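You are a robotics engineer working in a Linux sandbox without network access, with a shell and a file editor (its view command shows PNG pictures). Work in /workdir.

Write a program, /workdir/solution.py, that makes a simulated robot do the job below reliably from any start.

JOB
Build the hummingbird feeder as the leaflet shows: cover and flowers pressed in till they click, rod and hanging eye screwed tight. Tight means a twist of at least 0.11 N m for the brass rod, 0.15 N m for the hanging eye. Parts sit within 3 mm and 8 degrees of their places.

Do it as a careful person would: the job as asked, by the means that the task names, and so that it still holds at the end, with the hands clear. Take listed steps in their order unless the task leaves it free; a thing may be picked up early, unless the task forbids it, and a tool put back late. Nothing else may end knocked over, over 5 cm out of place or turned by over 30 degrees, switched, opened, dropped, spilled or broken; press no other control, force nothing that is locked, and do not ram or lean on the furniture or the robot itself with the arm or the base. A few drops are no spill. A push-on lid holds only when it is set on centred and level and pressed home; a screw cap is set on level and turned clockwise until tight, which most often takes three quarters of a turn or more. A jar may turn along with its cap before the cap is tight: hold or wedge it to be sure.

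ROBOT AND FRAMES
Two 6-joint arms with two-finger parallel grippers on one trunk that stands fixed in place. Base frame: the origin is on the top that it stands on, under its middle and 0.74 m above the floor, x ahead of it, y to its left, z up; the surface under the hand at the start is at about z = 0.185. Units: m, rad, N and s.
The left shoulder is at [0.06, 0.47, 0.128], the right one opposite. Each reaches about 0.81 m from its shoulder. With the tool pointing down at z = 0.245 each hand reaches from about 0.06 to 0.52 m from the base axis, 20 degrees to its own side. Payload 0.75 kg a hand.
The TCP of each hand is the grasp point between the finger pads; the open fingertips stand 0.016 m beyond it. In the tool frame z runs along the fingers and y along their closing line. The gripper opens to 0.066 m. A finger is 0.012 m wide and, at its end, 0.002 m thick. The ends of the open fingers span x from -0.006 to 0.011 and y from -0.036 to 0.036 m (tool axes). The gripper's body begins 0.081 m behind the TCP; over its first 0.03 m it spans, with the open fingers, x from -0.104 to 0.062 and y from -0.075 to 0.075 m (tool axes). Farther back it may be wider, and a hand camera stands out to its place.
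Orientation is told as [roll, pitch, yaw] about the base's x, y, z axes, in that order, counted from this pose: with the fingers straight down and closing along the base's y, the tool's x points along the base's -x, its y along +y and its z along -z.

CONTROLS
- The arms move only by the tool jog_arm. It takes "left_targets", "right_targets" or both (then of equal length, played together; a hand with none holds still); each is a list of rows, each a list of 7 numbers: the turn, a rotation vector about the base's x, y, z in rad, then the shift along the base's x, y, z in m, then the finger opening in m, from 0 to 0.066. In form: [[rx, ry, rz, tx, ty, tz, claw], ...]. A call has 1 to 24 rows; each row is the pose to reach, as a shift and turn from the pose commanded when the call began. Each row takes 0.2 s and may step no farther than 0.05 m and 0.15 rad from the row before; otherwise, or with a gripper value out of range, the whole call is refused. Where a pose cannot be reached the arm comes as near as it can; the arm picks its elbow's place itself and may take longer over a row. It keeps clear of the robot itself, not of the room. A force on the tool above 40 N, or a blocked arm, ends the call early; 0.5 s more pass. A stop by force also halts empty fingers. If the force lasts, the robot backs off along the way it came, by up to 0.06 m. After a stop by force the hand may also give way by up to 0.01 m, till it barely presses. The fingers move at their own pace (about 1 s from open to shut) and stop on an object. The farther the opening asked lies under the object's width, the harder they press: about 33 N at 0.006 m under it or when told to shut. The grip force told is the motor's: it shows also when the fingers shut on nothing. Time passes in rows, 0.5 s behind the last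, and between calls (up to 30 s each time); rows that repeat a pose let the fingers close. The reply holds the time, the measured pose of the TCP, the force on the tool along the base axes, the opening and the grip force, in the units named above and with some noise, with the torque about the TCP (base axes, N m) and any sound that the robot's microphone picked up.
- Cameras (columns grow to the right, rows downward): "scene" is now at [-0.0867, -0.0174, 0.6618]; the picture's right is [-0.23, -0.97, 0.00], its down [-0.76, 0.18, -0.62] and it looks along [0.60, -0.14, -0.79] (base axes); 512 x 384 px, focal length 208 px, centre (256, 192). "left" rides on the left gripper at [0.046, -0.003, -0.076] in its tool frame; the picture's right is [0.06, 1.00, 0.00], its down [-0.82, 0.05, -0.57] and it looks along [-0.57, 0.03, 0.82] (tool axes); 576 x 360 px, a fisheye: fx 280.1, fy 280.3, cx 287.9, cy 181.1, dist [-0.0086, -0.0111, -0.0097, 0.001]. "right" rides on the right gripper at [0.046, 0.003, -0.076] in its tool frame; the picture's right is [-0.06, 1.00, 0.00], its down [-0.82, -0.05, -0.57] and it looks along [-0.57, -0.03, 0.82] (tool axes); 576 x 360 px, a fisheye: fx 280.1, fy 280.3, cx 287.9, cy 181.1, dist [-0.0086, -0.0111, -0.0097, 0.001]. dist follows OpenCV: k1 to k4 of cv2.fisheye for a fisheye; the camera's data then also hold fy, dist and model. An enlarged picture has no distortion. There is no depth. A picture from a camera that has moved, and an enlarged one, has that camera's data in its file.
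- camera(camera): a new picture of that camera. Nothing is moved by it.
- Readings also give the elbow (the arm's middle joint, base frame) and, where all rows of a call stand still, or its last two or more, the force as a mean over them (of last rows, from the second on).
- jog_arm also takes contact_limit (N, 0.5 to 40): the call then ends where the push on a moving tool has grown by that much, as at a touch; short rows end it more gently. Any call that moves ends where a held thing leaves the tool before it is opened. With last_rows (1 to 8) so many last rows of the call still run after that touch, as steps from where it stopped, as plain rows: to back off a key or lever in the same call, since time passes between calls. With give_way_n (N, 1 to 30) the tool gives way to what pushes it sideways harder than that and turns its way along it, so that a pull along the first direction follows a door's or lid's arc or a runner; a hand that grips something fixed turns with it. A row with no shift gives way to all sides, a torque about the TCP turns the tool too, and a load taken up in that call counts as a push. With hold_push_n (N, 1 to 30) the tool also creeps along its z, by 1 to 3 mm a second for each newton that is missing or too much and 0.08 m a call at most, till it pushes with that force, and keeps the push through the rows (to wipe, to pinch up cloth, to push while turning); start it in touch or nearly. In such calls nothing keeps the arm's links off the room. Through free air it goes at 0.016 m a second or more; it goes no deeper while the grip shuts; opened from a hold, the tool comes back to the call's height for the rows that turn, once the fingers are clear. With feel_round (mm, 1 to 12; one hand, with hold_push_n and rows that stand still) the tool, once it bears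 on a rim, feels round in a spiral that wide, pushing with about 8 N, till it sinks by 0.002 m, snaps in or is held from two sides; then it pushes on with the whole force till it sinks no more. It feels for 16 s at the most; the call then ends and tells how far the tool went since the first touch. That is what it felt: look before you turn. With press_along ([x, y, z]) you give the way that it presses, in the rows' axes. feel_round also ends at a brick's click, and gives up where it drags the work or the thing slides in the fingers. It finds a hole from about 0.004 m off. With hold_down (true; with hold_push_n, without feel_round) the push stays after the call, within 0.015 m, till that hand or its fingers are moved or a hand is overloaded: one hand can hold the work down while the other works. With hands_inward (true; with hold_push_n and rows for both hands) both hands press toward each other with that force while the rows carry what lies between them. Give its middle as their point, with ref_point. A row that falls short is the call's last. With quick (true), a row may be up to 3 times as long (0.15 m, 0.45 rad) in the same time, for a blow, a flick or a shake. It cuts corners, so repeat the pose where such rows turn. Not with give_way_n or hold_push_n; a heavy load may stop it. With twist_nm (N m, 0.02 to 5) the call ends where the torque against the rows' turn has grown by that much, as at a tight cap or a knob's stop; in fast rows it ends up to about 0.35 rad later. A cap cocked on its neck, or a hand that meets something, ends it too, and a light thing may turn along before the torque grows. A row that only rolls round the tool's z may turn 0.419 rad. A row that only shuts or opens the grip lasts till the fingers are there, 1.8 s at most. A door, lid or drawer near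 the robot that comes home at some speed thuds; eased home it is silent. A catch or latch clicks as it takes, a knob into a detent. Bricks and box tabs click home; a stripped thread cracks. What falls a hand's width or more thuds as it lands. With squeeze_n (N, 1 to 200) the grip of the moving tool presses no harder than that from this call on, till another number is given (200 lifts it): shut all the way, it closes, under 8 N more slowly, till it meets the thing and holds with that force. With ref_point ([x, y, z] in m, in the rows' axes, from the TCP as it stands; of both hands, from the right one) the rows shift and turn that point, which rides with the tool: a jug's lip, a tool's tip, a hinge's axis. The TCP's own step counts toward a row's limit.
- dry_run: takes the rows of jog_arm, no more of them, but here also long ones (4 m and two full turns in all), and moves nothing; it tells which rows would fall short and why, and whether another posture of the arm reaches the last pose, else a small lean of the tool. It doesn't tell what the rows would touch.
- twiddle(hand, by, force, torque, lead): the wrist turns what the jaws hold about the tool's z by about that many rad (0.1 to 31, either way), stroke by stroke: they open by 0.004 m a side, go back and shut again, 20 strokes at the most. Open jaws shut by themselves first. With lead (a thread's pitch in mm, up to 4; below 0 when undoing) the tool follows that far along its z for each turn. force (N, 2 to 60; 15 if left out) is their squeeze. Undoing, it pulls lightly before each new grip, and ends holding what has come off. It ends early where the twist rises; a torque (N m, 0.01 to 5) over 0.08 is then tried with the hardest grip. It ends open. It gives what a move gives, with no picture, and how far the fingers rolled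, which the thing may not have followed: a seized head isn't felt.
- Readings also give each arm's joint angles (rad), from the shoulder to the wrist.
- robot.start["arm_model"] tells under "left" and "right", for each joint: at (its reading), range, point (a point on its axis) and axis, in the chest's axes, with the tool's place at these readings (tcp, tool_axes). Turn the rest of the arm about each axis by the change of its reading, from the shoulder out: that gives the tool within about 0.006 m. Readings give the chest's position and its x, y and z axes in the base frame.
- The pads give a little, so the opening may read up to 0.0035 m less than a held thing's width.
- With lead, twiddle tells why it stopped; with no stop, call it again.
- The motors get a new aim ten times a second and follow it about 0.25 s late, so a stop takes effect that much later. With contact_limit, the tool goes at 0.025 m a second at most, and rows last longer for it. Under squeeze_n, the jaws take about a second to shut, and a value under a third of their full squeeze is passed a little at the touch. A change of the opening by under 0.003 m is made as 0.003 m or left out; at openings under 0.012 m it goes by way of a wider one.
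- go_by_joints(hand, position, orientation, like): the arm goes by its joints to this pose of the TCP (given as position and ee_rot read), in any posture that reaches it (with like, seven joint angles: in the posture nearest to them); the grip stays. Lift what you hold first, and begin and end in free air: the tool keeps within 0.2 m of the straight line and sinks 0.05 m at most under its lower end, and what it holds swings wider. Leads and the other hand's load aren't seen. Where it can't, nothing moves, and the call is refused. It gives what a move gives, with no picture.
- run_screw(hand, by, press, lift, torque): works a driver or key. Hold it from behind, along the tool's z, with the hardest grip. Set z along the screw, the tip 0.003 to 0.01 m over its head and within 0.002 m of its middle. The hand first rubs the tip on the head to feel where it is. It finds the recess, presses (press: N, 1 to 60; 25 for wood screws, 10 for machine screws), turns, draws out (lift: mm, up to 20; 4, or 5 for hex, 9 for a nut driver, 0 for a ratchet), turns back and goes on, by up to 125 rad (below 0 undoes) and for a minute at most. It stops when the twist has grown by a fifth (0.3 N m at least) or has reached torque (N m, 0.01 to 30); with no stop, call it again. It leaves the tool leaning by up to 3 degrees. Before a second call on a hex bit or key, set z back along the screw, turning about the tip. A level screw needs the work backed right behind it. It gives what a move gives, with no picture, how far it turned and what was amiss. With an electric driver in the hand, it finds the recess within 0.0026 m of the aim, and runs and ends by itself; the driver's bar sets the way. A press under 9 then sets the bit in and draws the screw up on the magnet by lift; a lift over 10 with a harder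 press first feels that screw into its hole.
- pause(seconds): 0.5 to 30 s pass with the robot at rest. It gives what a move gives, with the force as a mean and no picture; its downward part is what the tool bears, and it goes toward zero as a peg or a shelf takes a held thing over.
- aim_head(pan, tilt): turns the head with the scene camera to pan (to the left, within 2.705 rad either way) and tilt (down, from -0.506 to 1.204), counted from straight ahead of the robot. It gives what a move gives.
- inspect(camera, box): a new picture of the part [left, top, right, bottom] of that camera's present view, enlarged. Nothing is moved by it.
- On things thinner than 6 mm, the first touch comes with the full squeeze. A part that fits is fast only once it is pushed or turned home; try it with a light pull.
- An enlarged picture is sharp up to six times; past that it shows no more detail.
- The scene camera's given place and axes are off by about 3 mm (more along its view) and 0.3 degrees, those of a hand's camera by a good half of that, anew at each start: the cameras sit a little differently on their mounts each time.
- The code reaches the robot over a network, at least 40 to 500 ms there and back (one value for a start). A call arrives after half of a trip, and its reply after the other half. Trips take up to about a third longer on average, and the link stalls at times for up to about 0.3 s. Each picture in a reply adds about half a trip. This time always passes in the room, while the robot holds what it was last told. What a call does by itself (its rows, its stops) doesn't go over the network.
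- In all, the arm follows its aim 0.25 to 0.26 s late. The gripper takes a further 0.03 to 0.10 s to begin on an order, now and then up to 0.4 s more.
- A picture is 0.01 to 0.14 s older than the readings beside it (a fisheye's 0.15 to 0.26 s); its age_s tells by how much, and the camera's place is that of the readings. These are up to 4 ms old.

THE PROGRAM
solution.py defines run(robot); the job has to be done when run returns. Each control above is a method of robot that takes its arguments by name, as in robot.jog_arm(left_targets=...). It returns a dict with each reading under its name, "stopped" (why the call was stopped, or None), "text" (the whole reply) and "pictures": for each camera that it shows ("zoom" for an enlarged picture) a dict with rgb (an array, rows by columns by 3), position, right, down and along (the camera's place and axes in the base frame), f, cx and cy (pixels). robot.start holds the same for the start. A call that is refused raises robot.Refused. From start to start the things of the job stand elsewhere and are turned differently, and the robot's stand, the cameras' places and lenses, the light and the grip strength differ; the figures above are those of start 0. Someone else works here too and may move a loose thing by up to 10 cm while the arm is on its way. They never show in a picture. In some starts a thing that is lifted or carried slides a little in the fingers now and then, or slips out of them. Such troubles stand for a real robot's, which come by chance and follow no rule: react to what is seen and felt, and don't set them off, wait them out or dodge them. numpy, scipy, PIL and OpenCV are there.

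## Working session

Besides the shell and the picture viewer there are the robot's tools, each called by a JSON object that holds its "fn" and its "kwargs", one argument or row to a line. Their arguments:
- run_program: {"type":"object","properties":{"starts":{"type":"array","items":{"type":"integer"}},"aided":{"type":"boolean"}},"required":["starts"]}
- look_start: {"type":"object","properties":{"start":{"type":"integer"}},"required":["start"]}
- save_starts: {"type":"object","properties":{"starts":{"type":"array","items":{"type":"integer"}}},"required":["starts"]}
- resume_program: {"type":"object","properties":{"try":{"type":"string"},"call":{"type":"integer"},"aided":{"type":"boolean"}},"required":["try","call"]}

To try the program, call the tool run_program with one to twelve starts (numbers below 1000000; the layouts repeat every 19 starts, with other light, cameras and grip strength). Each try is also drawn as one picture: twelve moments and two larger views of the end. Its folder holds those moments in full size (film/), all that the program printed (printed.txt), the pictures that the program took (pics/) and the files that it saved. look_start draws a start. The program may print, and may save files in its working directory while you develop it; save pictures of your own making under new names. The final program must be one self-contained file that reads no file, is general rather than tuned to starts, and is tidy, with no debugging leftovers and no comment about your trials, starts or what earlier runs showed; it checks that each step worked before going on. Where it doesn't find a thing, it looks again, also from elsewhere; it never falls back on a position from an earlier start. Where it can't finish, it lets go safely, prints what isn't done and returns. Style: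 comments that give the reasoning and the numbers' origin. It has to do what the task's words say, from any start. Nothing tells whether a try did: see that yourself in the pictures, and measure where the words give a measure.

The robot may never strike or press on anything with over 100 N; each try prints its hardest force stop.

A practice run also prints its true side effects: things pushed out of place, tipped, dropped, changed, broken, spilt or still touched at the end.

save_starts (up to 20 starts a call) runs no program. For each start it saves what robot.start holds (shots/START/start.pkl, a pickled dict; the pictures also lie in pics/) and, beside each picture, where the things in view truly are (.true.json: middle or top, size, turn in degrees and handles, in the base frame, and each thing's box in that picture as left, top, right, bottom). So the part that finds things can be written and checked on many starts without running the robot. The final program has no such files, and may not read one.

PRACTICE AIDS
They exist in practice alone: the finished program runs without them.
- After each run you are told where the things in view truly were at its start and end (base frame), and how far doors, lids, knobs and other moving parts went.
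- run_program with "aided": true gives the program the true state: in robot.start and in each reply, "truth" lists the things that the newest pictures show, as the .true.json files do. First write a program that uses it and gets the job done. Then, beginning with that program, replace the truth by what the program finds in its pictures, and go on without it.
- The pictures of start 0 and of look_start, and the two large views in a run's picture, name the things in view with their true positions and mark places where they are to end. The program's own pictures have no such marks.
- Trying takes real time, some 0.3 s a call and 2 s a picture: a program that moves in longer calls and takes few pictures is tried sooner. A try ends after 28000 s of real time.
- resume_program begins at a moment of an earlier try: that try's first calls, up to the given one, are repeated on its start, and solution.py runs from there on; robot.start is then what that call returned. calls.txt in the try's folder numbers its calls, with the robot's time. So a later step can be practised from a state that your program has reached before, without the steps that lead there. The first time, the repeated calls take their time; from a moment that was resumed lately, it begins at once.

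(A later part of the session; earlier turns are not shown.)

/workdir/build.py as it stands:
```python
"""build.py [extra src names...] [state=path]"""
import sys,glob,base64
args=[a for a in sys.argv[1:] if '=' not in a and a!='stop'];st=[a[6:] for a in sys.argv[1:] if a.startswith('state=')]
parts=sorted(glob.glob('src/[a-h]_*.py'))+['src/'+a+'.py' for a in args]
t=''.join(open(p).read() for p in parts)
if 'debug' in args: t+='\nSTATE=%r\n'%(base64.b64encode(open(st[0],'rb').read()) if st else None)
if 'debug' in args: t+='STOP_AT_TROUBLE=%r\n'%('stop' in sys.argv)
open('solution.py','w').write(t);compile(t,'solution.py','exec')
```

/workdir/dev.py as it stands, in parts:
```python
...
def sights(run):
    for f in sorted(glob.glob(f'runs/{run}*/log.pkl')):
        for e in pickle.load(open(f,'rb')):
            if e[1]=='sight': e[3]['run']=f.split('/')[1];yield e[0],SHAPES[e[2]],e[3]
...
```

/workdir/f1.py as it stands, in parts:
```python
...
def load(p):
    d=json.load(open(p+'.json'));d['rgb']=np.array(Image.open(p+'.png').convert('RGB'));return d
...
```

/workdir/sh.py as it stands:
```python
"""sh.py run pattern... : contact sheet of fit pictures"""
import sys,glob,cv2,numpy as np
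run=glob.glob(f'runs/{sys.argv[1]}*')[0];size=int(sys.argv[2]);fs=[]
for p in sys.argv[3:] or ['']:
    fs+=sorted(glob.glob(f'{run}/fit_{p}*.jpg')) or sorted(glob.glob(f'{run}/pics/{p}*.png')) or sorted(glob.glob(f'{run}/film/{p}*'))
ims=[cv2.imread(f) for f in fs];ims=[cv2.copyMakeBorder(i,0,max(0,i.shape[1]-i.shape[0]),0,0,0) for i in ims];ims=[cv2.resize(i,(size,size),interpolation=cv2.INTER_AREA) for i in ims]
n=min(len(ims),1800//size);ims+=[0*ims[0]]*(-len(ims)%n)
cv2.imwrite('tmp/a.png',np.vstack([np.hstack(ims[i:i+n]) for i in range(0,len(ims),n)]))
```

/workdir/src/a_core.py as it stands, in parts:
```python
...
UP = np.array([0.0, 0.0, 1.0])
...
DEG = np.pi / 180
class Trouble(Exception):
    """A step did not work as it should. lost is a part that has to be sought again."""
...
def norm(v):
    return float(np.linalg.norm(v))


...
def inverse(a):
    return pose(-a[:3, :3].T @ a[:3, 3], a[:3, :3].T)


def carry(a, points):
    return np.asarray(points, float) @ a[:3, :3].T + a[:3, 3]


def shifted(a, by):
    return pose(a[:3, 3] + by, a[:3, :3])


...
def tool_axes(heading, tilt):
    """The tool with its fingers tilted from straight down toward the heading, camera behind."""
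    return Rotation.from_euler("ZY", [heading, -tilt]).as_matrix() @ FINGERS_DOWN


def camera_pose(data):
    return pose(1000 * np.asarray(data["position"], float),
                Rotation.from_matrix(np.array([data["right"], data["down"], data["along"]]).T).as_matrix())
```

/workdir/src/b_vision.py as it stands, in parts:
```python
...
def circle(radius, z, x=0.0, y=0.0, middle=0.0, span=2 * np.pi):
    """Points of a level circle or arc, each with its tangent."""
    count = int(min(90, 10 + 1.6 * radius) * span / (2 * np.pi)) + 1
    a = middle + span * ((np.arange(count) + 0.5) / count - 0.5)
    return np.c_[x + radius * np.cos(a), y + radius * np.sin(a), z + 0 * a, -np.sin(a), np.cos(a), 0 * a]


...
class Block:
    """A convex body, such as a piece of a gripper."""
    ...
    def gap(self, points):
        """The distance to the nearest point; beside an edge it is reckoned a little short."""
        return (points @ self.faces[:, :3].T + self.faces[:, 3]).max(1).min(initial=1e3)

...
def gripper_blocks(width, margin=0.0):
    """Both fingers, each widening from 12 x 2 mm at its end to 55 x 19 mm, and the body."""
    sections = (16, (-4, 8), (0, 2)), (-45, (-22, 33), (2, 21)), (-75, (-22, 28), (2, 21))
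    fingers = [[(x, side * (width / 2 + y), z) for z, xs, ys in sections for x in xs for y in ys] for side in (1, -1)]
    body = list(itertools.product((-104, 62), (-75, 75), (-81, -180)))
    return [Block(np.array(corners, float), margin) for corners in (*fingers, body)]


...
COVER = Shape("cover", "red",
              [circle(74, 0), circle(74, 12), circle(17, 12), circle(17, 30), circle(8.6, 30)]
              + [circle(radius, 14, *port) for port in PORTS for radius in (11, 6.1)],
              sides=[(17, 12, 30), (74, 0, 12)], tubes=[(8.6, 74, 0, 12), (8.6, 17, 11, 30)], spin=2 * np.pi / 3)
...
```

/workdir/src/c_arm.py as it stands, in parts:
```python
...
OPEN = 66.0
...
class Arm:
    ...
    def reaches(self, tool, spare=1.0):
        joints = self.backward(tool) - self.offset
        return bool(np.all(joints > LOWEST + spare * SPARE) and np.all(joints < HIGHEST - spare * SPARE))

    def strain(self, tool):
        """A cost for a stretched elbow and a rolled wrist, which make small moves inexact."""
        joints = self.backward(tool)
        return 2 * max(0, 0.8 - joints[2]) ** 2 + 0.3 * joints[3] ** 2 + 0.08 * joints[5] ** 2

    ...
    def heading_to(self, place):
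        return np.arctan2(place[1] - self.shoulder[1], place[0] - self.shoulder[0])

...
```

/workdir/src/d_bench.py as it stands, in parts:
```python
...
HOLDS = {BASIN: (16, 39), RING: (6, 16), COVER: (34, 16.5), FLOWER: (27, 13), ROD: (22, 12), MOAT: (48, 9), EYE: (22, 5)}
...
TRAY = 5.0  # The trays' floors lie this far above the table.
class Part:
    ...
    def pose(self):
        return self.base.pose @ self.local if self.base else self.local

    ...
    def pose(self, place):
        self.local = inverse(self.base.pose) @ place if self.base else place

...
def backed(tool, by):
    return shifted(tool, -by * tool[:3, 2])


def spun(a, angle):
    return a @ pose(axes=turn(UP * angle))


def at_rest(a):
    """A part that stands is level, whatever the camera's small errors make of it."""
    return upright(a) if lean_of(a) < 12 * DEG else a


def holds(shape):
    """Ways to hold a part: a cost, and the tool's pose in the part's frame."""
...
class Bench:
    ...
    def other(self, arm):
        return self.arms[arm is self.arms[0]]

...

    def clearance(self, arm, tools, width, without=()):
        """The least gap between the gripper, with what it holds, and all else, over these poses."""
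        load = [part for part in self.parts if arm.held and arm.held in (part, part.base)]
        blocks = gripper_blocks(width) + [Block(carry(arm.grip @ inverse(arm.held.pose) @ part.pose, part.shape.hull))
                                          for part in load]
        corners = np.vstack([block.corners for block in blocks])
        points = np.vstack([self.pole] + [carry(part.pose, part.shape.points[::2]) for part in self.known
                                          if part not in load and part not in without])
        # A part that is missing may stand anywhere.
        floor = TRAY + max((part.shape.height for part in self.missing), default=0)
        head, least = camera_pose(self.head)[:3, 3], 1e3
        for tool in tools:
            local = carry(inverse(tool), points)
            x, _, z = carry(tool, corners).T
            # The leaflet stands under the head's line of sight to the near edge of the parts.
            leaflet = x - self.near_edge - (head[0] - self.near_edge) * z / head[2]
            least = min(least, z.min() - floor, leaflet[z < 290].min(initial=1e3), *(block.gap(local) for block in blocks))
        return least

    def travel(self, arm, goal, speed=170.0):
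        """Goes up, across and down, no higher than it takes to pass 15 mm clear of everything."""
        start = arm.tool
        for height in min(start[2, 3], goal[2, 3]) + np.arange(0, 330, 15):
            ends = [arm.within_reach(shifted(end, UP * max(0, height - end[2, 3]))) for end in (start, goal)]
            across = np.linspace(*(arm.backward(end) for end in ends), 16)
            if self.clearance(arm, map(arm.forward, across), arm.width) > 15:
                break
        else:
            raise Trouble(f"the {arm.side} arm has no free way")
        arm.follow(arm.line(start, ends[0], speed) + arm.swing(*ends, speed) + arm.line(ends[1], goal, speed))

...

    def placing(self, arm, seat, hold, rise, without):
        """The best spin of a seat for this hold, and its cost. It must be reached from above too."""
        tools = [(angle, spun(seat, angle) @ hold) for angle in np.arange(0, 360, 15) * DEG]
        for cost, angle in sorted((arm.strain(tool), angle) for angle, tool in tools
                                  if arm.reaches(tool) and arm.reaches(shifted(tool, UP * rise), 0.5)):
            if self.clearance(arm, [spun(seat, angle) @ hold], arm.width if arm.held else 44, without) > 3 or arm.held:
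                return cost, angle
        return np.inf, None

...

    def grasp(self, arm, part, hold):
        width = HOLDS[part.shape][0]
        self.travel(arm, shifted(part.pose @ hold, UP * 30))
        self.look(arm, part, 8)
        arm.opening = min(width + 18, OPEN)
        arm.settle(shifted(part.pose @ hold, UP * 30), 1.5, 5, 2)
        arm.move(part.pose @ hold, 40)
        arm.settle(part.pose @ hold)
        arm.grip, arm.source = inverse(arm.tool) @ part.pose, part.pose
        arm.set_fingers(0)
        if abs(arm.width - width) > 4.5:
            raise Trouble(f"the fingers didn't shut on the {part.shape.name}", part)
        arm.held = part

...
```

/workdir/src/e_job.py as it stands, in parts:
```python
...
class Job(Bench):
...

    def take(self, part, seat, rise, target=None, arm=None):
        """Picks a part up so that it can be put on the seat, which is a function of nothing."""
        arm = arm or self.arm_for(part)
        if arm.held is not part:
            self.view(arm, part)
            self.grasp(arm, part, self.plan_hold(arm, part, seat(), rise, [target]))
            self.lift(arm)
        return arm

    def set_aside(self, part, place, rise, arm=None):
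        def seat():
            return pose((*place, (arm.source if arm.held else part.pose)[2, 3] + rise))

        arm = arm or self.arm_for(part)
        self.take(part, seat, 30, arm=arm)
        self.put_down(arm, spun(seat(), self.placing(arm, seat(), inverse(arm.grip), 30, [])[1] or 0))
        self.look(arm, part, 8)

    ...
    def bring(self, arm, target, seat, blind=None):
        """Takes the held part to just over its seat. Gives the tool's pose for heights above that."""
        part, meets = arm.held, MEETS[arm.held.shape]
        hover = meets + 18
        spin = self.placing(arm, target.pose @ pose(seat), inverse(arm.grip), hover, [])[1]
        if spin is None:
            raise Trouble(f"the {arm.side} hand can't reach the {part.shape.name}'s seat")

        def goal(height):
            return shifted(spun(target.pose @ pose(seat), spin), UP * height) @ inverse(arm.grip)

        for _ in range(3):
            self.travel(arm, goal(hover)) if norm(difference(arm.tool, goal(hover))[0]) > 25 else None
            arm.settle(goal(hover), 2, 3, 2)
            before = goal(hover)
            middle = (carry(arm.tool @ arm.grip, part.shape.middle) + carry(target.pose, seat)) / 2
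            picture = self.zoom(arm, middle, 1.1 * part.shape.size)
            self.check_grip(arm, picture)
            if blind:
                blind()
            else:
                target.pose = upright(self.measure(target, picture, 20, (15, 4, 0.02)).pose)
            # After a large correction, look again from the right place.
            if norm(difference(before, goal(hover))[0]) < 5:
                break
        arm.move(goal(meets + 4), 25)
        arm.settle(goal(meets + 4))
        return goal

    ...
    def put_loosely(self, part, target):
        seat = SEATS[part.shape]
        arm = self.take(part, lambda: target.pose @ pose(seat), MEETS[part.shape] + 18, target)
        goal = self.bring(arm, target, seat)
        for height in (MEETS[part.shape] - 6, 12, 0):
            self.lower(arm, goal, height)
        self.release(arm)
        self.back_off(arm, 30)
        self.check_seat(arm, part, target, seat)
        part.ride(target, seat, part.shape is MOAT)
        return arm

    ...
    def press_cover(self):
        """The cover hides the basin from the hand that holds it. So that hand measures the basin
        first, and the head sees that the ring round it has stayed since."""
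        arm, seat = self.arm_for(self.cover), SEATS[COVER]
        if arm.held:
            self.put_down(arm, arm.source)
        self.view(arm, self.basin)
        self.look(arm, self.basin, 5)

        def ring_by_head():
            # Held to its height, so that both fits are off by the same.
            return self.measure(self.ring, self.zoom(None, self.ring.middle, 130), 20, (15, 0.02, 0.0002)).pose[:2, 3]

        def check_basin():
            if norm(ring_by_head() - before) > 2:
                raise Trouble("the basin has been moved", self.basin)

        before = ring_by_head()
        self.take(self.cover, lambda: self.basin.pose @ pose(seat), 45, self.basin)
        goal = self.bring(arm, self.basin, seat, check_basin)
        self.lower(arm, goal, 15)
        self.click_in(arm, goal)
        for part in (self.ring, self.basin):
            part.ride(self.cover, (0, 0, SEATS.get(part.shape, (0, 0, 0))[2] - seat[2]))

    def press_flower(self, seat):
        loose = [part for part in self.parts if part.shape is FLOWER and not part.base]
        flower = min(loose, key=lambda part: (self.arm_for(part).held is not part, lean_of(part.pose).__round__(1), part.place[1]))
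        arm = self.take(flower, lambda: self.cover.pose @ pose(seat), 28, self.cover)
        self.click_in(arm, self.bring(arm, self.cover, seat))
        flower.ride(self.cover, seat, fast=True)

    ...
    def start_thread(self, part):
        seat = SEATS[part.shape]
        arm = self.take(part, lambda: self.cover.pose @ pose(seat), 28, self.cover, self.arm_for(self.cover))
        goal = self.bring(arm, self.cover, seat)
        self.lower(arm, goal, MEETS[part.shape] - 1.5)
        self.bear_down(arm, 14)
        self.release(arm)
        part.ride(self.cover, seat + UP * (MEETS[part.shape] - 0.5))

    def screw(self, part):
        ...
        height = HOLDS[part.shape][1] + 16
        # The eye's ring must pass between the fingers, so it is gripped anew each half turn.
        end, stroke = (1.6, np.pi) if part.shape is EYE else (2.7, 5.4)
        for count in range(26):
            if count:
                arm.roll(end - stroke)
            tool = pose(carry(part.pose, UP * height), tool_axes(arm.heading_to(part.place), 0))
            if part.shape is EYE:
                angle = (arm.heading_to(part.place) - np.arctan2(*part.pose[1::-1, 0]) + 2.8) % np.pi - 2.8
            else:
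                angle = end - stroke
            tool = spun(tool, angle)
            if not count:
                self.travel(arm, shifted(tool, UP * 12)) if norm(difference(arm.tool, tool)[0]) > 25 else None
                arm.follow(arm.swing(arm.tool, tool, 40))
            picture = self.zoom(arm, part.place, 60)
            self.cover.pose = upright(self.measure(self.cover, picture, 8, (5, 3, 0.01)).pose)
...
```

View /workdir/tmp/a.png

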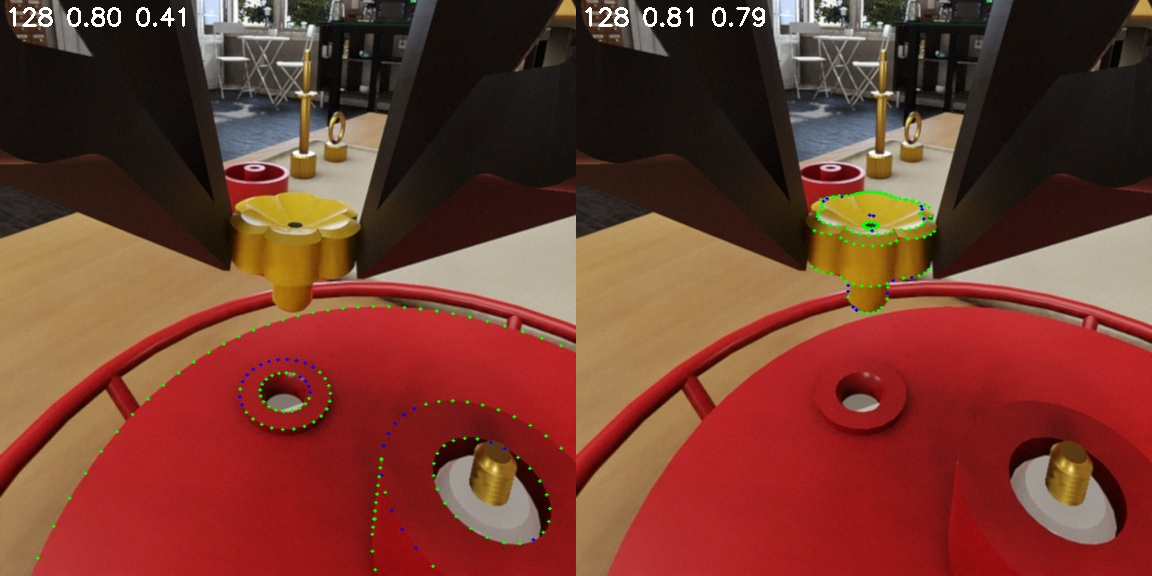

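View /workdir/runs/028_start19/film.png

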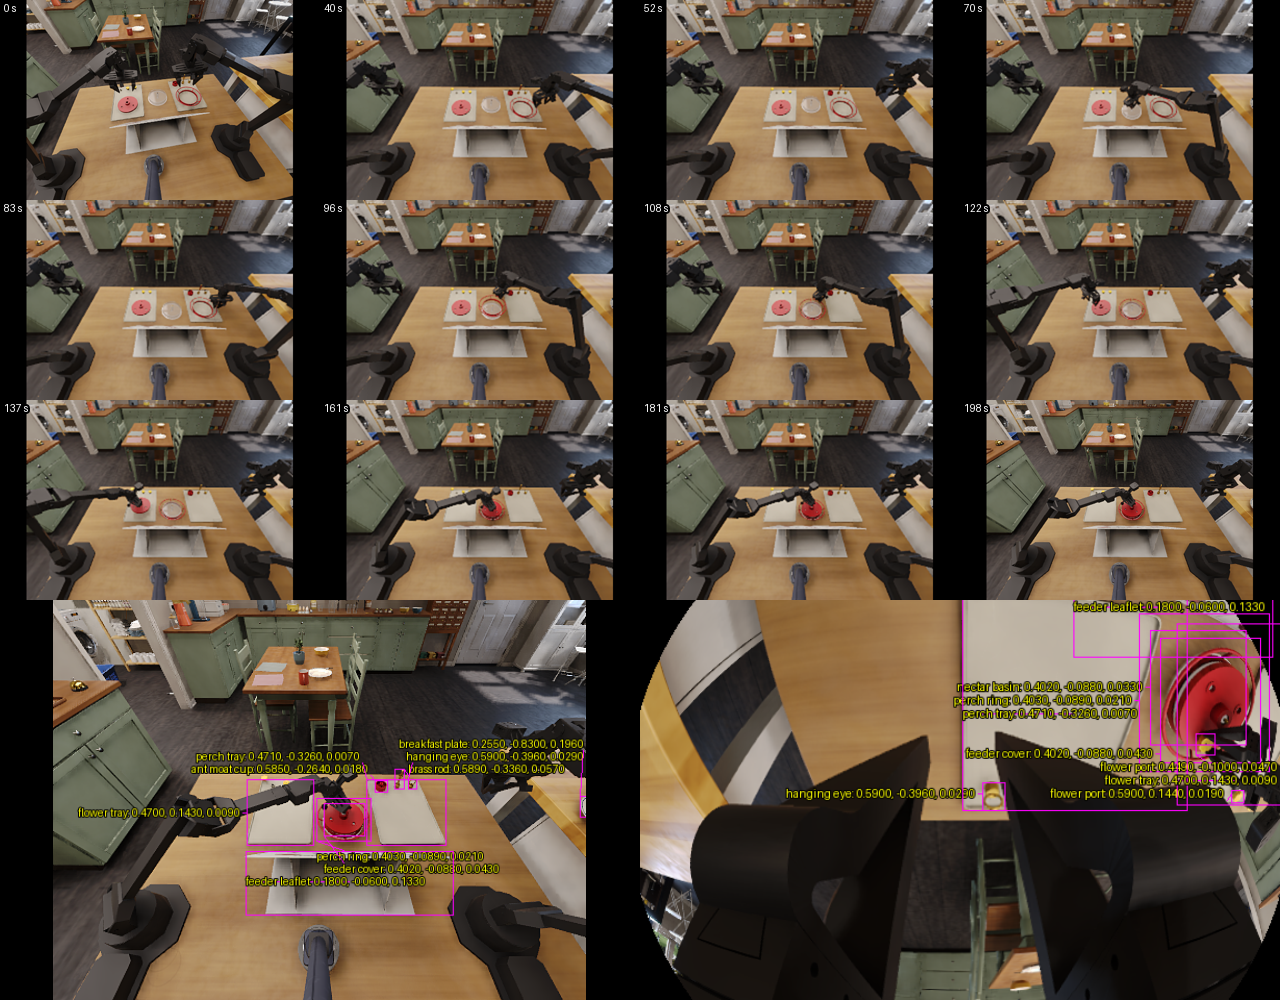

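```bash
cd /workdir; cat > f3.py <<'E'
from dev import *
L=pickle.load(open('runs/028_start19/log.pkl','rb'))
cover=[d['pose'] for n,s,d in sights('028') if s is COVER and n==128][0]
# tool at the press, as printed
z=np.array([np.sin(17.4*DEG)*0+17.4*DEG,-29.9*DEG]);h=np.arctan2(z[1],z[0]);tilt=np.arcsin(norm(z))
tool=pose((446.4,-91.3,63.8),tool_axes(h,tilt))
pts=carry(cover,np.vstack([circle(17,30)[:,:3],circle(17,26)[:,:3]]))
print([b.gap(carry(inverse(tool),pts)) for b in gripper_blocks(27.4)])
E
python3 f3.py
```

```text
[np.float64(31.75525204073048), np.float64(-2.2281267000318667), np.float64(56.38181871610307)]
```

```bash
cd /workdir; python3 - <<'E'
p='src/d_bench.py';t=open(p).read()
a=t.index('    def clearance(');b=t.index('    def travel(')
t=t[:a]+'''    def clearance(self, arm, tools, width, gripped=None):
        """The least gap, over these poses, between all things and the gripper with its load. With
        a gripped part, the gripper alone counts, and that part doesn't."""
        part = gripped or arm.held
        load = [other for other in self.parts if part and part in (other, other.base)]
        blocks = gripper_blocks(width)
        if not gripped:
            blocks += [Block(carry(arm.grip @ inverse(part.pose) @ other.pose, other.shape.hull)) for other in load]
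        corners = np.vstack([block.corners for block in blocks])
        points = np.vstack([self.pole] + [carry(other.pose, other.shape.points) for other in self.known
                                          if other is not gripped and (gripped or other not in load)])
        # A part that is missing may stand anywhere.
        floor = TRAY + max((other.shape.height for other in self.missing), default=0)
        head, least = camera_pose(self.head)[:3, 3], 1e3
        for tool in tools:
            local = carry(inverse(tool), points)
            x, _, z = carry(tool, corners).T
            # The leaflet stands under the head's line of sight to the near edge of the parts.
            leaflet = x - self.near_edge - (head[0] - self.near_edge) * z / head[2]
            least = min(least, z.min() - floor, leaflet[z < 290].min(initial=1e3), *(block.gap(local) for block in blocks))
        return least

'''+t[b:]
a=t.index('    def placing(');b=t.index('    def grasp(')
t=t[:a]+'''    def crowding(self, arm, part, tool):
        """A cost for fingers that come near other things, shut on the part or opened from it."""
        width = HOLDS[part.shape][0]
        gap = min(self.clearance(arm, [tool, backed(tool, 20)], min(opening, OPEN), part) for opening in (width, width + 16))
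        return 0.1 * max(0, 6 - gap) if gap > 1.5 else np.inf

    def placing(self, arm, part, seat, hold, rise):
        """The best spin of a seat for this hold, and its cost. It must be reached from above too."""
        tools = [(angle, spun(seat, angle) @ hold) for angle in np.arange(0, 360, 10) * DEG]
        best = np.inf, None
        for cost, angle in sorted((arm.strain(tool), angle) for angle, tool in tools
                                  if arm.reaches(tool) and arm.reaches(shifted(tool, UP * rise), 0.5)):
            if cost < best[0]:
                best = min(best, (cost + self.crowding(arm, part, spun(seat, angle) @ hold), angle), key=lambda b: b[0])
        return best

    def plan_hold(self, arm, part, seat, rise):
        """The easiest hold with which the part can be both taken and put on its seat."""
        options = [(cost + arm.strain(part.pose @ hold), hold) for cost, hold in holds(part.shape) if arm.reaches(part.pose @ hold)]
        best = np.inf, None
        for cost, hold in sorted(options, key=lambda option: option[0]):
            if cost < best[0]:
                cost += self.crowding(arm, part, part.pose @ hold)
            if cost < best[0]:
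                best = min(best, (cost + self.placing(arm, part, seat, hold, rise)[0], hold), key=lambda b: b[0])
        if best[1] is None:
            raise Trouble(f"the {arm.side} hand has no way to hold the {part.shape.name}")
        return best[1]

'''+t[b:]
t=t.replace("arm.opening = min(width + 18, OPEN)","arm.opening = min(width + 16, OPEN)")
open(p,'w').write(t)
p='src/e_job.py';t=open(p).read()
t=t.replace("def take(self, part, seat, rise, target=None, arm=None):","def take(self, part, seat, rise, arm=None):")
t=t.replace("seat(), rise, [target]))","seat(), rise))")
t=t.replace("self.take(part, seat, 30, arm=arm)","self.take(part, seat, 30, arm)")
t=t.replace("self.placing(arm, seat(), inverse(arm.grip), 30, [])","self.placing(arm, part, seat(), inverse(arm.grip), 30)")
t=t.replace("self.placing(arm, target.pose @ pose(seat), inverse(arm.grip), hover, [])","self.placing(arm, part, target.pose @ pose(seat), inverse(arm.grip), hover)")
t=t.replace("MEETS[part.shape] + 18, target)","MEETS[part.shape] + 18)").replace("45, self.basin)","45)").replace("28, self.cover)\n","28)\n").replace("28, self.cover, self.arm_for","28, self.arm_for")
open(p,'w').write(t)
E
python3 build.py debug full stop state=runs/028_start19/state_4.bin; grep -n "self.take(" src/e_job.py
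```

```text
100:        self.take(part, seat, 30, arm)
169:        arm = self.take(part, lambda: target.pose @ pose(seat), MEETS[part.shape] + 18)
214:        self.take(self.cover, lambda: self.basin.pose @ pose(seat), 45)
224:        arm = self.take(flower, lambda: self.cover.pose @ pose(seat), 28)
237:        arm = self.take(part, lambda: self.cover.pose @ pose(seat), 28, self.arm_for(self.cover))
```

{"fn": "resume_program", "kwargs": {
  "try": "028_start19",
  "call": 115,
  "aided": true
}}

```text
start 19: the program ran to its end; ended at 184 s after 16 calls; force stops 0; side effects: hum flower0 is still touched; picture: runs/029_start19/film.png
truly, at the start (base frame, m): nectar basin middle [0.46, -0.089, 0.033], turned -67.0 degrees; perch ring middle [0.421, -0.327, 0.02], turned 91.0 degrees; ant moat cup middle [0.585, -0.264, 0.018], turned 91.0 degrees; feeder cover middle [0.431, 0.142, 0.02], turned 90.0 degrees; flower port middle [0.591, 0.084, 0.019], turned 90.0 degrees; flower port middle [0.591, 0.144, 0.019], turned 90.0 degrees; flower port middle [0.624, 0.245, 0.017], turned -80.0 degrees; brass rod middle [0.589, -0.336, 0.057], turned 91.0 degrees; hanging eye middle [0.59, -0.396, 0.029], turned 91.0 degrees; feeder leaflet middle [0.18, -0.06, 0.133], turned 90.0 degrees; flower tray middle [0.471, 0.143, 0.009], turned 90.0 degrees; perch tray middle [0.471, -0.326, 0.007], turned 91.0 degrees
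truly, at the end (base frame, m): nectar basin middle [0.402, -0.088, 0.033], turned -66.0 degrees; perch ring middle [0.403, -0.089, 0.021], turned 137.0 degrees; ant moat cup middle [0.585, -0.264, 0.018], turned 91.0 degrees; feeder cover middle [0.402, -0.088, 0.043], turned 76.0 degrees; flower port middle [0.59, 0.086, 0.042], turned 90.0 degrees; flower port middle [0.59, 0.144, 0.019], turned 90.0 degrees; flower port middle [0.623, 0.246, 0.017], turned -80.0 degrees; brass rod middle [0.589, -0.336, 0.057], turned 91.0 degrees; hanging eye middle [0.59, -0.396, 0.029], turned 91.0 degrees; flower tray middle [0.47, 0.143, 0.009], turned 91.0 degrees; perch tray middle [0.471, -0.326, 0.007], turned 91.0 degrees; breakfast plate middle [0.255, -0.83, 0.196], turned 180.0 degrees; feeder leaflet middle [0.18, -0.06, 0.133], turned 90.0 degrees
## 5 press in a flower call 115 t 162.5
 [117] measure flower by left m0.83 s1.00 at [591.9  85.7  11.3] moved [1.9 2.7 2. ] [0.1 0.  0.2]
 [119] measure flower by left m0.79 s1.00 at [591.8  85.5   9.2] moved [-0.1 -0.2 -2.1] [ 0.1 -0.1  0.1]
   129 grasp l tilt52 [582.8  85.8  36.7] [45.2  1. ] F [-7.  6.  4.] Tz 0.08 roll -1.490 w 27.3
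 [131] measure flower by left m0.57 s0.79 at [588.7  86.8  33.3] moved [-1.9  0.5  2.7] [-2.3 -0.8 -1.3]
Trying to press in a flower: the flower isn't where it should be.
stop at trouble
```

```bash
cd /workdir; python3 - <<'E'
p='src/d_bench.py';t=open(p).read()
a=t.index('    def placing(');b=t.index('    def plan_hold(')
t=t[:a]+'''    def placing(self, arm, part, seat, hold, rise):
        """The best spin of a seat for this hold, and its cost. It must be reached from above too."""
        options, best = [], (np.inf, None)
        for angle in np.arange(0, 360, 10) * DEG:
            tool = spun(seat, angle) @ hold
            if arm.reaches(tool) and arm.reaches(shifted(tool, UP * rise), 0.5):
                # With one of the cover's ports toward the arm, the boss hides neither of the others.
                ports = 1 + np.cos(3 * (heading_of(spun(seat, angle)) - arm.heading_to(seat[:3, 3])))
                options.append((arm.strain(tool) + 0.5 * ports * (part.shape is COVER), angle))
        for cost, angle in sorted(options):
            if cost < best[0]:
                best = min(best, (cost + self.crowding(arm, part, spun(seat, angle) @ hold), angle), key=lambda b: b[0])
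        return best

'''+t[b:]
t=t.replace('''def at_rest(a):''','''def heading_of(a):
    return np.arctan2(a[1, 0], a[0, 0])


def at_rest(a):''')
open(p,'w').write(t)
p='src/e_job.py';t=open(p).read()
t=t.replace("np.arctan2(*part.pose[1::-1, 0])","heading_of(part.pose)")
open(p,'w').write(t)
E
python3 build.py debug full stop state=runs/027_start19/state_3.bin
```

```text
(no output)
```

{"fn": "resume_program", "kwargs": {
  "try": "027_start19",
  "call": 73,
  "aided": true
}}

```text
start 19: the program ran to its end; ended at 634 s after 335 calls; force stops 0; side effects: hum moat is still touched; picture: runs/030_start19/film.png
truly, at the start (base frame, m): nectar basin middle [0.46, -0.089, 0.033], turned -67.0 degrees; perch ring middle [0.421, -0.327, 0.02], turned 91.0 degrees; ant moat cup middle [0.585, -0.264, 0.018], turned 91.0 degrees; feeder cover middle [0.431, 0.142, 0.02], turned 90.0 degrees; flower port middle [0.591, 0.084, 0.019], turned 90.0 degrees; flower port middle [0.591, 0.144, 0.019], turned 90.0 degrees; flower port middle [0.624, 0.245, 0.017], turned -80.0 degrees; brass rod middle [0.589, -0.336, 0.057], turned 91.0 degrees; hanging eye middle [0.59, -0.396, 0.029], turned 91.0 degrees; feeder leaflet middle [0.18, -0.06, 0.133], turned 90.0 degrees; flower tray middle [0.471, 0.143, 0.009], turned 90.0 degrees; perch tray middle [0.471, -0.326, 0.007], turned 91.0 degrees
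truly, at the end (base frame, m): nectar basin middle [0.412, -0.345, 0.037], turned -109.0 degrees; perch ring middle [0.412, -0.346, 0.026], turned 94.0 degrees; ant moat cup middle [0.412, -0.344, 0.17], turned 88.0 degrees; feeder cover middle [0.412, -0.345, 0.048], turned 48.0 degrees; flower port middle [0.448, -0.377, 0.049], turned 27.0 degrees; flower port middle [0.422, -0.298, 0.049], turned 48.0 degrees; flower port middle [0.366, -0.36, 0.049], turned -113.0 degrees; brass rod middle [0.412, -0.345, 0.115], turned 99.0 degrees; hanging eye middle [0.588, -0.397, 0.029], turned 91.0 degrees; perch tray middle [0.469, -0.327, 0.007], turned 91.0 degrees; feeder leaflet middle [0.18, -0.06, 0.133], turned 90.0 degrees; flower tray middle [0.471, 0.143, 0.009], turned 90.0 degrees
d [-2.4 -2.3 -0.1] [-0.1 -0.1 -0.3]
   349 roll r tilt1 [ 410.8 -342.3   90.4] [-1.4 -0.6] F [-3. -2. 19.] Tz 0.14 roll 2.693 w 21.1 | 414 -340 64 y97.0 t0 | 589 -397 5 y91.0 t0 | 414 -340 33 y49.0 t0
 [353] measure cover by right m0.70 s0.74 at [ 411.8 -343.    33. ] moved [-0.4 -1.5  0.4] [-0.  -0.1  0.1]
   364 roll r tilt1 [ 409.9 -344.1   89.9] [0.7 0. ] F [11.  2. 19.] Tz 0.07 roll 2.699 w 21.1 | 412 -343 64 y-109.0 t0 | 588 -397 5 y91.0 t0 | 412 -343 33 y49.0 t0
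 [368] measure cover by right m0.69 s0.73 at [ 409.3 -345.1   32.8] moved [-2.5 -2.1 -0.2] [ 0.  -0.1 -0.2]
   [377] jog_arm stopped in row 15 (right hand): the torque grew by the amount asked; the commanded pose is now the measured one ['stopped in row 15 (right hand): the torque grew by the amount asked; the commanded pose is now the measured one']
   377 roll r tilt2 [ 407.3 -344.2   86.9] [-2.1 -0.4] F [-1. -1. -0.] Tz -0.2 roll 0.875 w 20.8 | 412 -345 64 y103.0 t0 | 588 -397 5 y91.0 t0 | 412 -345 33 y48.0 t0
   [381] jog_arm stopped in row 3 (right hand): the torque grew by the amount asked; the commanded pose is now the measured one ['stopped in row 3 (right hand): the torque grew by the amount asked; the commanded pose is now the measured one']
   381 roll r tilt2 [ 407.3 -344.5   86.6] [-2.  -0.6] F [ 0. -0.  0.] Tz -0.22 roll 0.988 w 21.0 | 411 -345 64 y99.0 t0 | 588 -397 5 y91.0 t0 | 411 -345 33 y48.0 t0
== 10 at call 383
## 11 put on the moat cup call 383 t 602.5
 [385] measure moat cup by right m0.95 s1.00 at [ 580.1 -265.1    3.3] moved [-1.5  1.7  3.7] [0.1 0.1 0. ]
 [387] measure moat cup by right m0.96 s1.00 at [ 581.1 -264.9    4. ] moved [1.1 0.3 0.7] [ 0.1 -0.   0. ]
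   396 grasp r tilt1 [ 579.8 -263.9   24.9] [-0.9 -0.2] F [-18.  -7.   1.] Tz -0.02 roll 0.108 w 45.4 | 583 -264 5 y90.0 t0
 [398] measure moat cup by right m0.93 s0.93 at [ 581.7 -263.4   30.9] moved [-1.9  0.1  0.6] [-0.2  0.3 -0. ]
 [402] measure moat cup by right m0.96 s0.92 at [ 409.3 -345.5  183. ] moved [-0. -0.  0.] [-0.   0.1  0. ]
 [402] measure cover by right m0.83 s0.60 at [ 409.5 -346.5   33.2] moved [ 0.1 -1.4  0.4] [ 0.   0.1 -1.7]
   405 bring r tilt0 [ 408.8 -347.2  190.6] [-0.1  0. ] F [14.  5.  4.] Tz -0.03 roll 0.091 w 45.4 | 411 -345 170 y89.0 t1 | 411 -345 6 y-109.0 t0
   406 lower r tilt1 [ 409.2 -345.8  179.1] [-1.2 -0.1] F [-0. -0.  6.] Tz 0.06 roll 0.091 w 45.4 | 411 -344 158 y89.0 t0 | 411 -345 6 y-109.0 t0
Trying to put on the moat cup: the moat cup doesn't go down.
stop at trouble
```

```bash
cd /workdir; cut -c1-170 runs/030_start19/printed.txt | sed -e "s/\['stopped.*//" | head -120
```

```text
## 4 press on the cover call 73 t 111.6
 [76] measure basin by left m0.86 s0.67 at [404.9 -90.5   3.3] moved [6.2 1.8 3.5] [-0.1 -0.2  0. ]
 [77] measure basin by left m0.88 s0.72 at [404.7 -88.5   2.5] moved [-0.7  1.2 -0.5] [0. 0. 0.]
 [78] measure perch ring by head m0.70 s0.59 at [395.4 -90.6   9.2] moved [-9.3 -2.  -0. ] [ 0.   0.  -1.5]
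 [80] measure cover by left m0.93 s0.95 at [432.3 145.4   6.3] moved [ 0.3  1.4 -0.2] [0.  0.1 0.7]
 [82] measure cover by left m0.77 s0.77 at [432.3 145.    6.9] moved [-0.1 -0.3  0.6] [-0.1 -0.1  0.1]
   91 grasp l tilt29 [427.3 148.9  39.2] [ 19.4 -20. ] F [-5.  4.  4.] Tz -0.06 roll 0.195 w 32.5 | 431 142 5 y90.0 t0
 [93] measure cover by left m0.94 s0.40 at [433.7 145.7  35.8] moved [-0.2 -0.9 -0.2] [-0.  -0.2 -0.2]
 [96] measure cover by left m0.89 s0.35 at [405.2 -88.   73.8] moved [-0.1  0.   0.1] [-0.   0.1 -0. ]
 [97] measure perch ring by head m0.76 s0.62 at [395.6 -91.2   9.2] moved [-9.  -2.6 -0. ] [ 0.  -0.  -0.4]
   103 bring l tilt28 [399.2 -84.   91.6] [ 18.9 -19.2] F [-10.  18.  -3.] Tz -0.06 roll -0.305 w 32.5 | 402 -90 56 y91.0 t1 | 403 -91 0 y-66.0 t0
   104 lower l tilt28 [398.8 -81.8  73.9] [ 18.9 -19.5] F [ 16. -28.   0.] Tz 0.04 roll -0.318 w 32.5 | 402 -88 38 y91.0 t0 | 402 -89 0 y-66.0 t0
   105 lower l tilt29 [398.8 -83.5  65.8] [ 19.4 -20.1] F [ 2. -4.  5.] Tz 0.09 roll -0.327 w 32.5 | 402 -90 30 y91.0 t1 | 402 -90 0 y-66.0 t0
   [110] jog_arm None ['heard: snap']
   110 press l tilt29 [399.  -83.5  63.6] [ 19.5 -20.3] F [  7. -12.  25.] Tz -0.04 roll -0.324 w 32.5 | 402 -90 28 y91.0 t0 | 402 -90 -0 y-66.0 t0
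== 4 at call 114
## 5 press in a flower call 114 t 162.5
 [116] measure flower by left m0.80 s1.00 at [591.9  86.   10.9] moved [1.9 2.9 1.6] [ 0.1 -0.1  0.4]
 [118] measure flower by left m0.80 s1.00 at [592.2  85.9  10.7] moved [ 0.3 -0.1 -0.3] [-0.3 -0.  -0.3]
   126 grasp l tilt37 [588.2  91.5  39.7] [ 16.5 -30.3] F [-4.  1.  2.] Tz -0.05 roll 0.810 w 27.4
 [128] measure flower by left m0.88 s0.79 at [591.2  85.4  35.7] moved [ 1.4 -1.4  0.5] [-0.7 -0.4  0.4]
 [131] measure flower by left m0.85 s0.79 at [453.1 -86.5  63.2] moved [ 0.   0.1 -0.1] [0.3 0.1 0.2]
 [131] measure cover by left m0.81 s0.40 at [403.7 -88.5  31.3] moved [-0.8  0.5 -0.9] [-0.1  0.1  0.9]
   134 bring l tilt36 [449.5 -79.5  78.4] [  5.8 -33.6] F [ 17. -19.  -3.] Tz -0.04 roll 0.691 w 27.4 | 402 -91 0 y-67.0 t0
   136 lower l tilt37 [449.9 -80.4  66.3] [  5.1 -33.9] F [-20.  22.   0.] Tz 0.12 roll 0.725 w 27.4 | 402 -91 0 y-67.0 t0
   [141] jog_arm None ['heard: snap']
   141 press l tilt37 [450.5 -80.4  65. ] [  5.  -33.8] F [-4.  4. 18.] Tz 0.02 roll 0.725 w 27.4 | 403 -91 0 y-67.0 t0
== 5 at call 145
## 6 press in a flower call 145 t 200.0
 [147] measure flower by left m0.77 s1.00 at [591.2 145.9   9.6] moved [0.7 2.9 0.7] [ 0.1 -0.2  0.8]
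 [149] measure flower by left m0.90 s1.00 at [592.2 145.2  10.7] moved [ 0.9 -0.7  1.1] [-0.1 -0.  -0.3]
   152 grasp l tilt15 [591.  148.7  40.5] [  7.2 -12.7] F [-27.  13.   0.] Tz 0.08 roll 0.585 w 27.4
 [154] measure flower by left m0.81 s0.76 at [592.4 146.5  35.4] moved [ 0.7 -1.3  0.6] [-0.6  0.6  1. ]
 [157] measure flower by left m0.84 s0.75 at [378.9 -45.9  63.2] moved [-0.3  0.2  0.3] [-0.1  0.3  0.3]
 [157] measure cover by left m0.78 s0.40 at [404.3 -88.8  31.2] moved [ 0.6 -0.3 -0.1] [-0.1  0.1 -0.2]
   159 bring l tilt15 [376.9 -43.5  78. ] [  7.6 -12.3] F [-3.  5.  4.] Tz -0.07 roll 0.064 w 27.4 | 403 -91 0 y-67.0 t0
   160 lower l tilt15 [377.5 -44.6  67.1] [  7.9 -12.4] F [ 2. -2.  6.] Tz -0.06 roll 0.055 w 27.4 | 403 -92 0 y-67.0 t0
   [166] jog_arm None ['heard: snap']
   166 press l tilt15 [377.5 -44.4  64.9] [  8.3 -12.4] F [-6.  8. 21.] Tz -0.01 roll 0.049 w 27.4 | 403 -92 0 y-67.0 t0
== 6 at call 170
## 7 press in a flower call 170 t 233.1
 [172] measure flower by left m0.85 s1.00 at [624.4 247.    7.2] moved [7.2 3.2 1.4] [-0.1 -0.3  1.4]
 [174] measure flower by left m0.75 s1.00 at [625.2 246.9   7.7] moved [ 0.8 -0.2  0.5] [-0.4 -0.2  0.1]
   181 grasp l tilt37 [620.7 251.3  37.4] [ 22.2 -26.6] F [-15.   4.   2.] Tz 0.19 roll 1.036 w 27.4
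 [183] measure flower by left m0.86 s0.79 at [626.2 247.2  36.8] moved [ 0.7 -0.4  0.8] [-0.7 -0.7  0.1]
 [185] measure flower by left m0.83 s0.79 at [ 378.3 -128.8   61.7] moved [-0.2  0.3 -0.1] [0.5 0.4 0.7]
 [185] measure cover by left m0.79 s0.27 at [405.  -88.8  30.5] moved [ 0.7 -0.  -0.7] [ 0.1 -0.2  0.3]
   192 bring l tilt36 [ 375.7 -127.3   78.2] [ 25.4 -22.5] F [-9. 22. -2.] Tz -0.09 roll -0.582 w 27.4 | 403 -91 0 y-67.0 t0
   193 lower l tilt37 [ 374.6 -126.5   66.7] [ 26.  -23.1] F [ 12. -27.   2.] Tz 0.11 roll -0.603 w 27.4 | 403 -92 0 y-67.0 t0
   [201] jog_arm None ['heard: snap']
   201 press l tilt37 [ 373.5 -125.2   65.3] [ 25.6 -22.9] F [-1.  4. 17.] Tz -0.06 roll -0.598 w 27.4 | 402 -91 0 y-67.0 t0
== 7 at call 205
## 8 bring the feeder under a hand call 205 t 280.0
 [209] measure cover by right m0.85 s0.91 at [395.6 -91.   27.6] moved [-9.4 -2.2 -2.9] [ 0.1 -0.2  1.1]
 [211] measure cover by right m0.83 s0.73 at [395.6 -91.8  28. ] moved [ 0.1 -0.7  0.5] [-0.  -0.1 -0. ]
   216 grasp r tilt1 [395.7 -91.4  60.1] [-0.5  0.3] F [-4. -6.  1.] Tz -0.02 roll -0.256 w 32.3 | 400 -91 28 y91.0 t0
 [218] measure cover by right m0.81 s0.32 at [393.3 -94.   52.8] moved [-0.2  0.1  0.3] [-0.  -0.1 -0.1]
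 [220] measure cover by right m0.79 s0.32 at [ 420.7 -328.2   60.8] moved [ 0. -0. -0.] [ 0.1 -0.   0. ]
 [225] measure cover by right m0.83 s0.56 at [ 418.3 -326.8   33.3] moved [-0.4 -0.1 -0.1] [0.1 0.1 0.5]
== 8 at call 225
## 9 set the rod on call 225 t 311.1
 [227] measure brass rod by right m0.90 s1.00 at [ 588.2 -336.     2.8] moved [5.  2.3 0.2] [ 0.1  0.3 -0. ]
 [229] measure brass rod by right m0.82 s1.00 at [ 586.3 -336.1    3.1] moved [-1.9 -0.1  0.4] [ 0.1  0.3 -0. ]
   237 grasp r tilt1 [ 585.6 -335.9   31.7] [-1.3 -0.2] F [-22.  -5.   0.] Tz -0.05 roll -0.023 w 20.8 | 589 -336 6 y90.0 t0
 [239] measure brass rod by right m0.79 s0.73 at [ 585.6 -336.    31.5] moved [ 0.4  0.3 -0.2] [ 0.   0.2 -0. ]
 [242] measure brass rod by right m0.79 s0.66 at [ 418.2 -327.2   88.7] moved [-0. -0.  0.] [ 0. -0.  0.]
 [242] measure cover by right m0.80 s0.39 at [ 417.9 -327.    32.6] moved [-0.4 -0.2 -0.8] [ 0.1  0.1 -0. ]
   244 bring r tilt1 [ 417.3 -327.1  100.7] [-1.2 -0.6] F [-15.  -4.  -4.] Tz -0.01 roll -0.073 w 20.8 | 420 -325 74 y101.0 t0 | 421 -326 6 y-108.0 t0
   245 lower r tilt1 [ 417.8 -327.    96.8] [-0.7 -0.4] F [ 6.  2. 12.] Tz 0.09 roll -0.075 w 20.8 | 421 -325 70 y101.0 t0 | 421 -325 4 y-108.0 t0
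== 9 at call 247
## 10 screw the rod tight call 247 t 337.5
 [249] measure cover by right m0.73 s0.74 at [ 418.  -328.3   32.8] moved [ 0.1 -1.3  0.2] [-0.  -0.2  0. ]
   262 roll r tilt2 [ 417.7 -328.    95.1] [-1.5 -0.9] F [-0.  0. 19.] Tz 0.13 roll 2.693 w 20.8 | 421 -326 68 y151.0 t0 | 590 -396 5 y91.0 t0 | 421 -326 33 y50.0 t0
 [266] measure cover by right m0.71 s0.79 at [ 418.3 -329.2   32.7] moved [ 0.3 -0.9 -0.1] [-0.  -0.1  0.3]
   275 roll r tilt1 [ 416.4 -330.2   94.5] [ 0.9 -0.3] F [ 1. -0.  9.] Tz 0.1 roll 2.695 w 20.8 | 419 -329 68 y-87.0 t0 | 589 -396 5 y91.0 t0 | 419 -329 33 y50.0 t0
 [279] measure cover by right m0.70 s0.79 at [ 415.9 -331.9   32.7] moved [-2.4 -2.7 -0. ] [-0.  -0.1  0. ]
   290 roll r tilt1 [ 416.2 -332.7   92.7] [-1.  -0.9] F [-3. -1. 16.] Tz 0.13 roll 2.696 w 20.8 | 419 -331 66 y-30.0 t0 | 589 -396 5 y91.0 t0 | 419 -331 33 y49.0 t0
 [294] measure cover by right m0.70 s0.79 at [ 416.  -334.6   32.8] moved [ 0.1 -2.7  0.2] [-0.  -0.1 -0.3]
   304 roll r tilt1 [ 413.9 -335.7   93. ] [ 0.7 -0.4] F [ 2. -0. 15.] Tz 0.07 roll 2.694 w 21.1 | 417 -334 66 y-135.0 t0 | 589 -397 5 y91.0 t0 | 417 -334 33 y49.0 t0
 [308] measure cover by right m0.70 s0.76 at [ 414.2 -336.5   33. ] moved [-1.8 -1.9  0.1] [-0.  -0.1 -0. ]
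   320 roll r tilt1 [ 415.1 -337.1   91.9] [-0.7 -0.3] F [ 4.  2. 20.] Tz 0.12 roll 2.687 w 20.8 | 417 -336 66 y-88.0 t0 | 589 -397 5 y91.0 t0 | 417 -336 33 y49.0 t0
 [324] measure cover by right m0.69 s0.75 at [ 414.6 -339.3   32.6] moved [ 0.4 -2.7 -0.3] [-0.  -0.1  0.3]
   333 roll r tilt1 [ 412.1 -340.6   90.8] [0.5 0.3] F [ 1. -0. 10.] Tz 0.06 roll 2.695 w 21.1 | 415 -338 66 y49.0 t0 | 589 -397 5 y91.0 t0 | 415 -338 33 y50.0 t0
 [337] measure cover by right m0.70 s0.73 at [ 412.2 -341.6   32.6] moved [-2.4 -2.3 -0.1] [-0.1 -0.1 -0.3]
   349 roll r tilt1 [ 410.8 -342.3   90.4] [-1.4 -0.6] F [-3. -2. 19.] Tz 0.14 roll 2.693 w 21.1 | 414 -340 64 y97.0 t0 | 589 -397 5 y91.0 t0 | 414 -340 33 y49.0 t0
 [353] measure cover by right m0.70 s0.74 at [ 411.8 -343.    33. ] moved [-0.4 -1.5  0.4] [-0.  -0.1  0.1]
   364 roll r tilt1 [ 409.9 -344.1   89.9] [0.7 0. ] F [11.  2. 19.] Tz 0.07 roll 2.699 w 21.1 | 412 -343 64 y-109.0 t0 | 588 -397 5 y91.0 t0 | 412 -343 33 y49.0 t0
 [368] measure cover by right m0.69 s0.73 at [ 409.3 -345.1   32.8] moved [-2.5 -2.1 -0.2] [ 0.  -0.1 -0.2]
   [377] jog_arm stopped in row 15 (right hand): the torque grew by the amount asked; the commanded pose is now the measured one 
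   377 roll r tilt2 [ 407.3 -344.2   86.9] [-2.1 -0.4] F [-1. -1. -0.] Tz -0.2 roll 0.875 w 20.8 | 412 -345 64 y103.0 t0 | 588 -397 5 y91.0 t0 | 412 -345 33 y48.0 t0
   [381] jog_arm stopped in row 3 (right hand): the torque grew by the amount asked; the commanded pose is now the measured one 
   381 roll r tilt2 [ 407.3 -344.5   86.6] [-2.  -0.6] F [ 0. -0.  0.] Tz -0.22 roll 0.988 w 21.0 | 411 -345 64 y99.0 t0 | 588 -397 5 y91.0 t0 | 411 -345 33 y48.0 t0
== 10 at call 383
## 11 put on the moat cup call 383 t 602.5
 [385] measure moat cup by right m0.95 s1.00 at [ 580.1 -265.1    3.3] moved [-1.5  1.7  3.7] [0.1 0.1 0. ]
 [387] measure moat cup by right m0.96 s1.00 at [ 581.1 -264.9    4. ] moved [1.1 0.3 0.7] [ 0.1 -0.   0. ]
   396 grasp r tilt1 [ 579.8 -263.9   24.9] [-0.9 -0.2] F [-18.  -7.   1.] Tz -0.02 roll 0.108 w 45.4 | 583 -264 5 y90.0 t0
 [398] measure moat cup by right m0.93 s0.93 at [ 581.7 -263.4   30.9] moved [-1.9  0.1  0.6] [-0.2  0.3 -0. ]
 [402] measure moat cup by right m0.96 s0.92 at [ 409.3 -345.5  183. ] moved [-0. -0.  0.] [-0.   0.1  0. ]
 [402] measure cover by right m0.83 s0.60 at [ 409.5 -346.5   33.2] moved [ 0.1 -1.4  0.4] [ 0.   0.1 -1.7]
   405 bring r tilt0 [ 408.8 -347.2  190.6] [-0.1  0. ] F [14.  5.  4.] Tz -0.03 roll 0.091 w 45.4 | 411 -345 170 y89.0 t1 | 411 -345 6 y-109.0 t0
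   406 lower r tilt1 [ 409.2 -345.8  179.1] [-1.2 -0.1] F [-0. -0.  6.] Tz 0.06 roll 0.091 w 45.4 | 411 -344 158 y89.0 t0 | 411 -345 6 y-109.0 t0
Trying to put on the moat cup: the moat cup doesn't go down.
stop at trouble
```

```bash
cd /workdir; python3 sh.py 030 450 402 368 398
```

```text
(no output)
```

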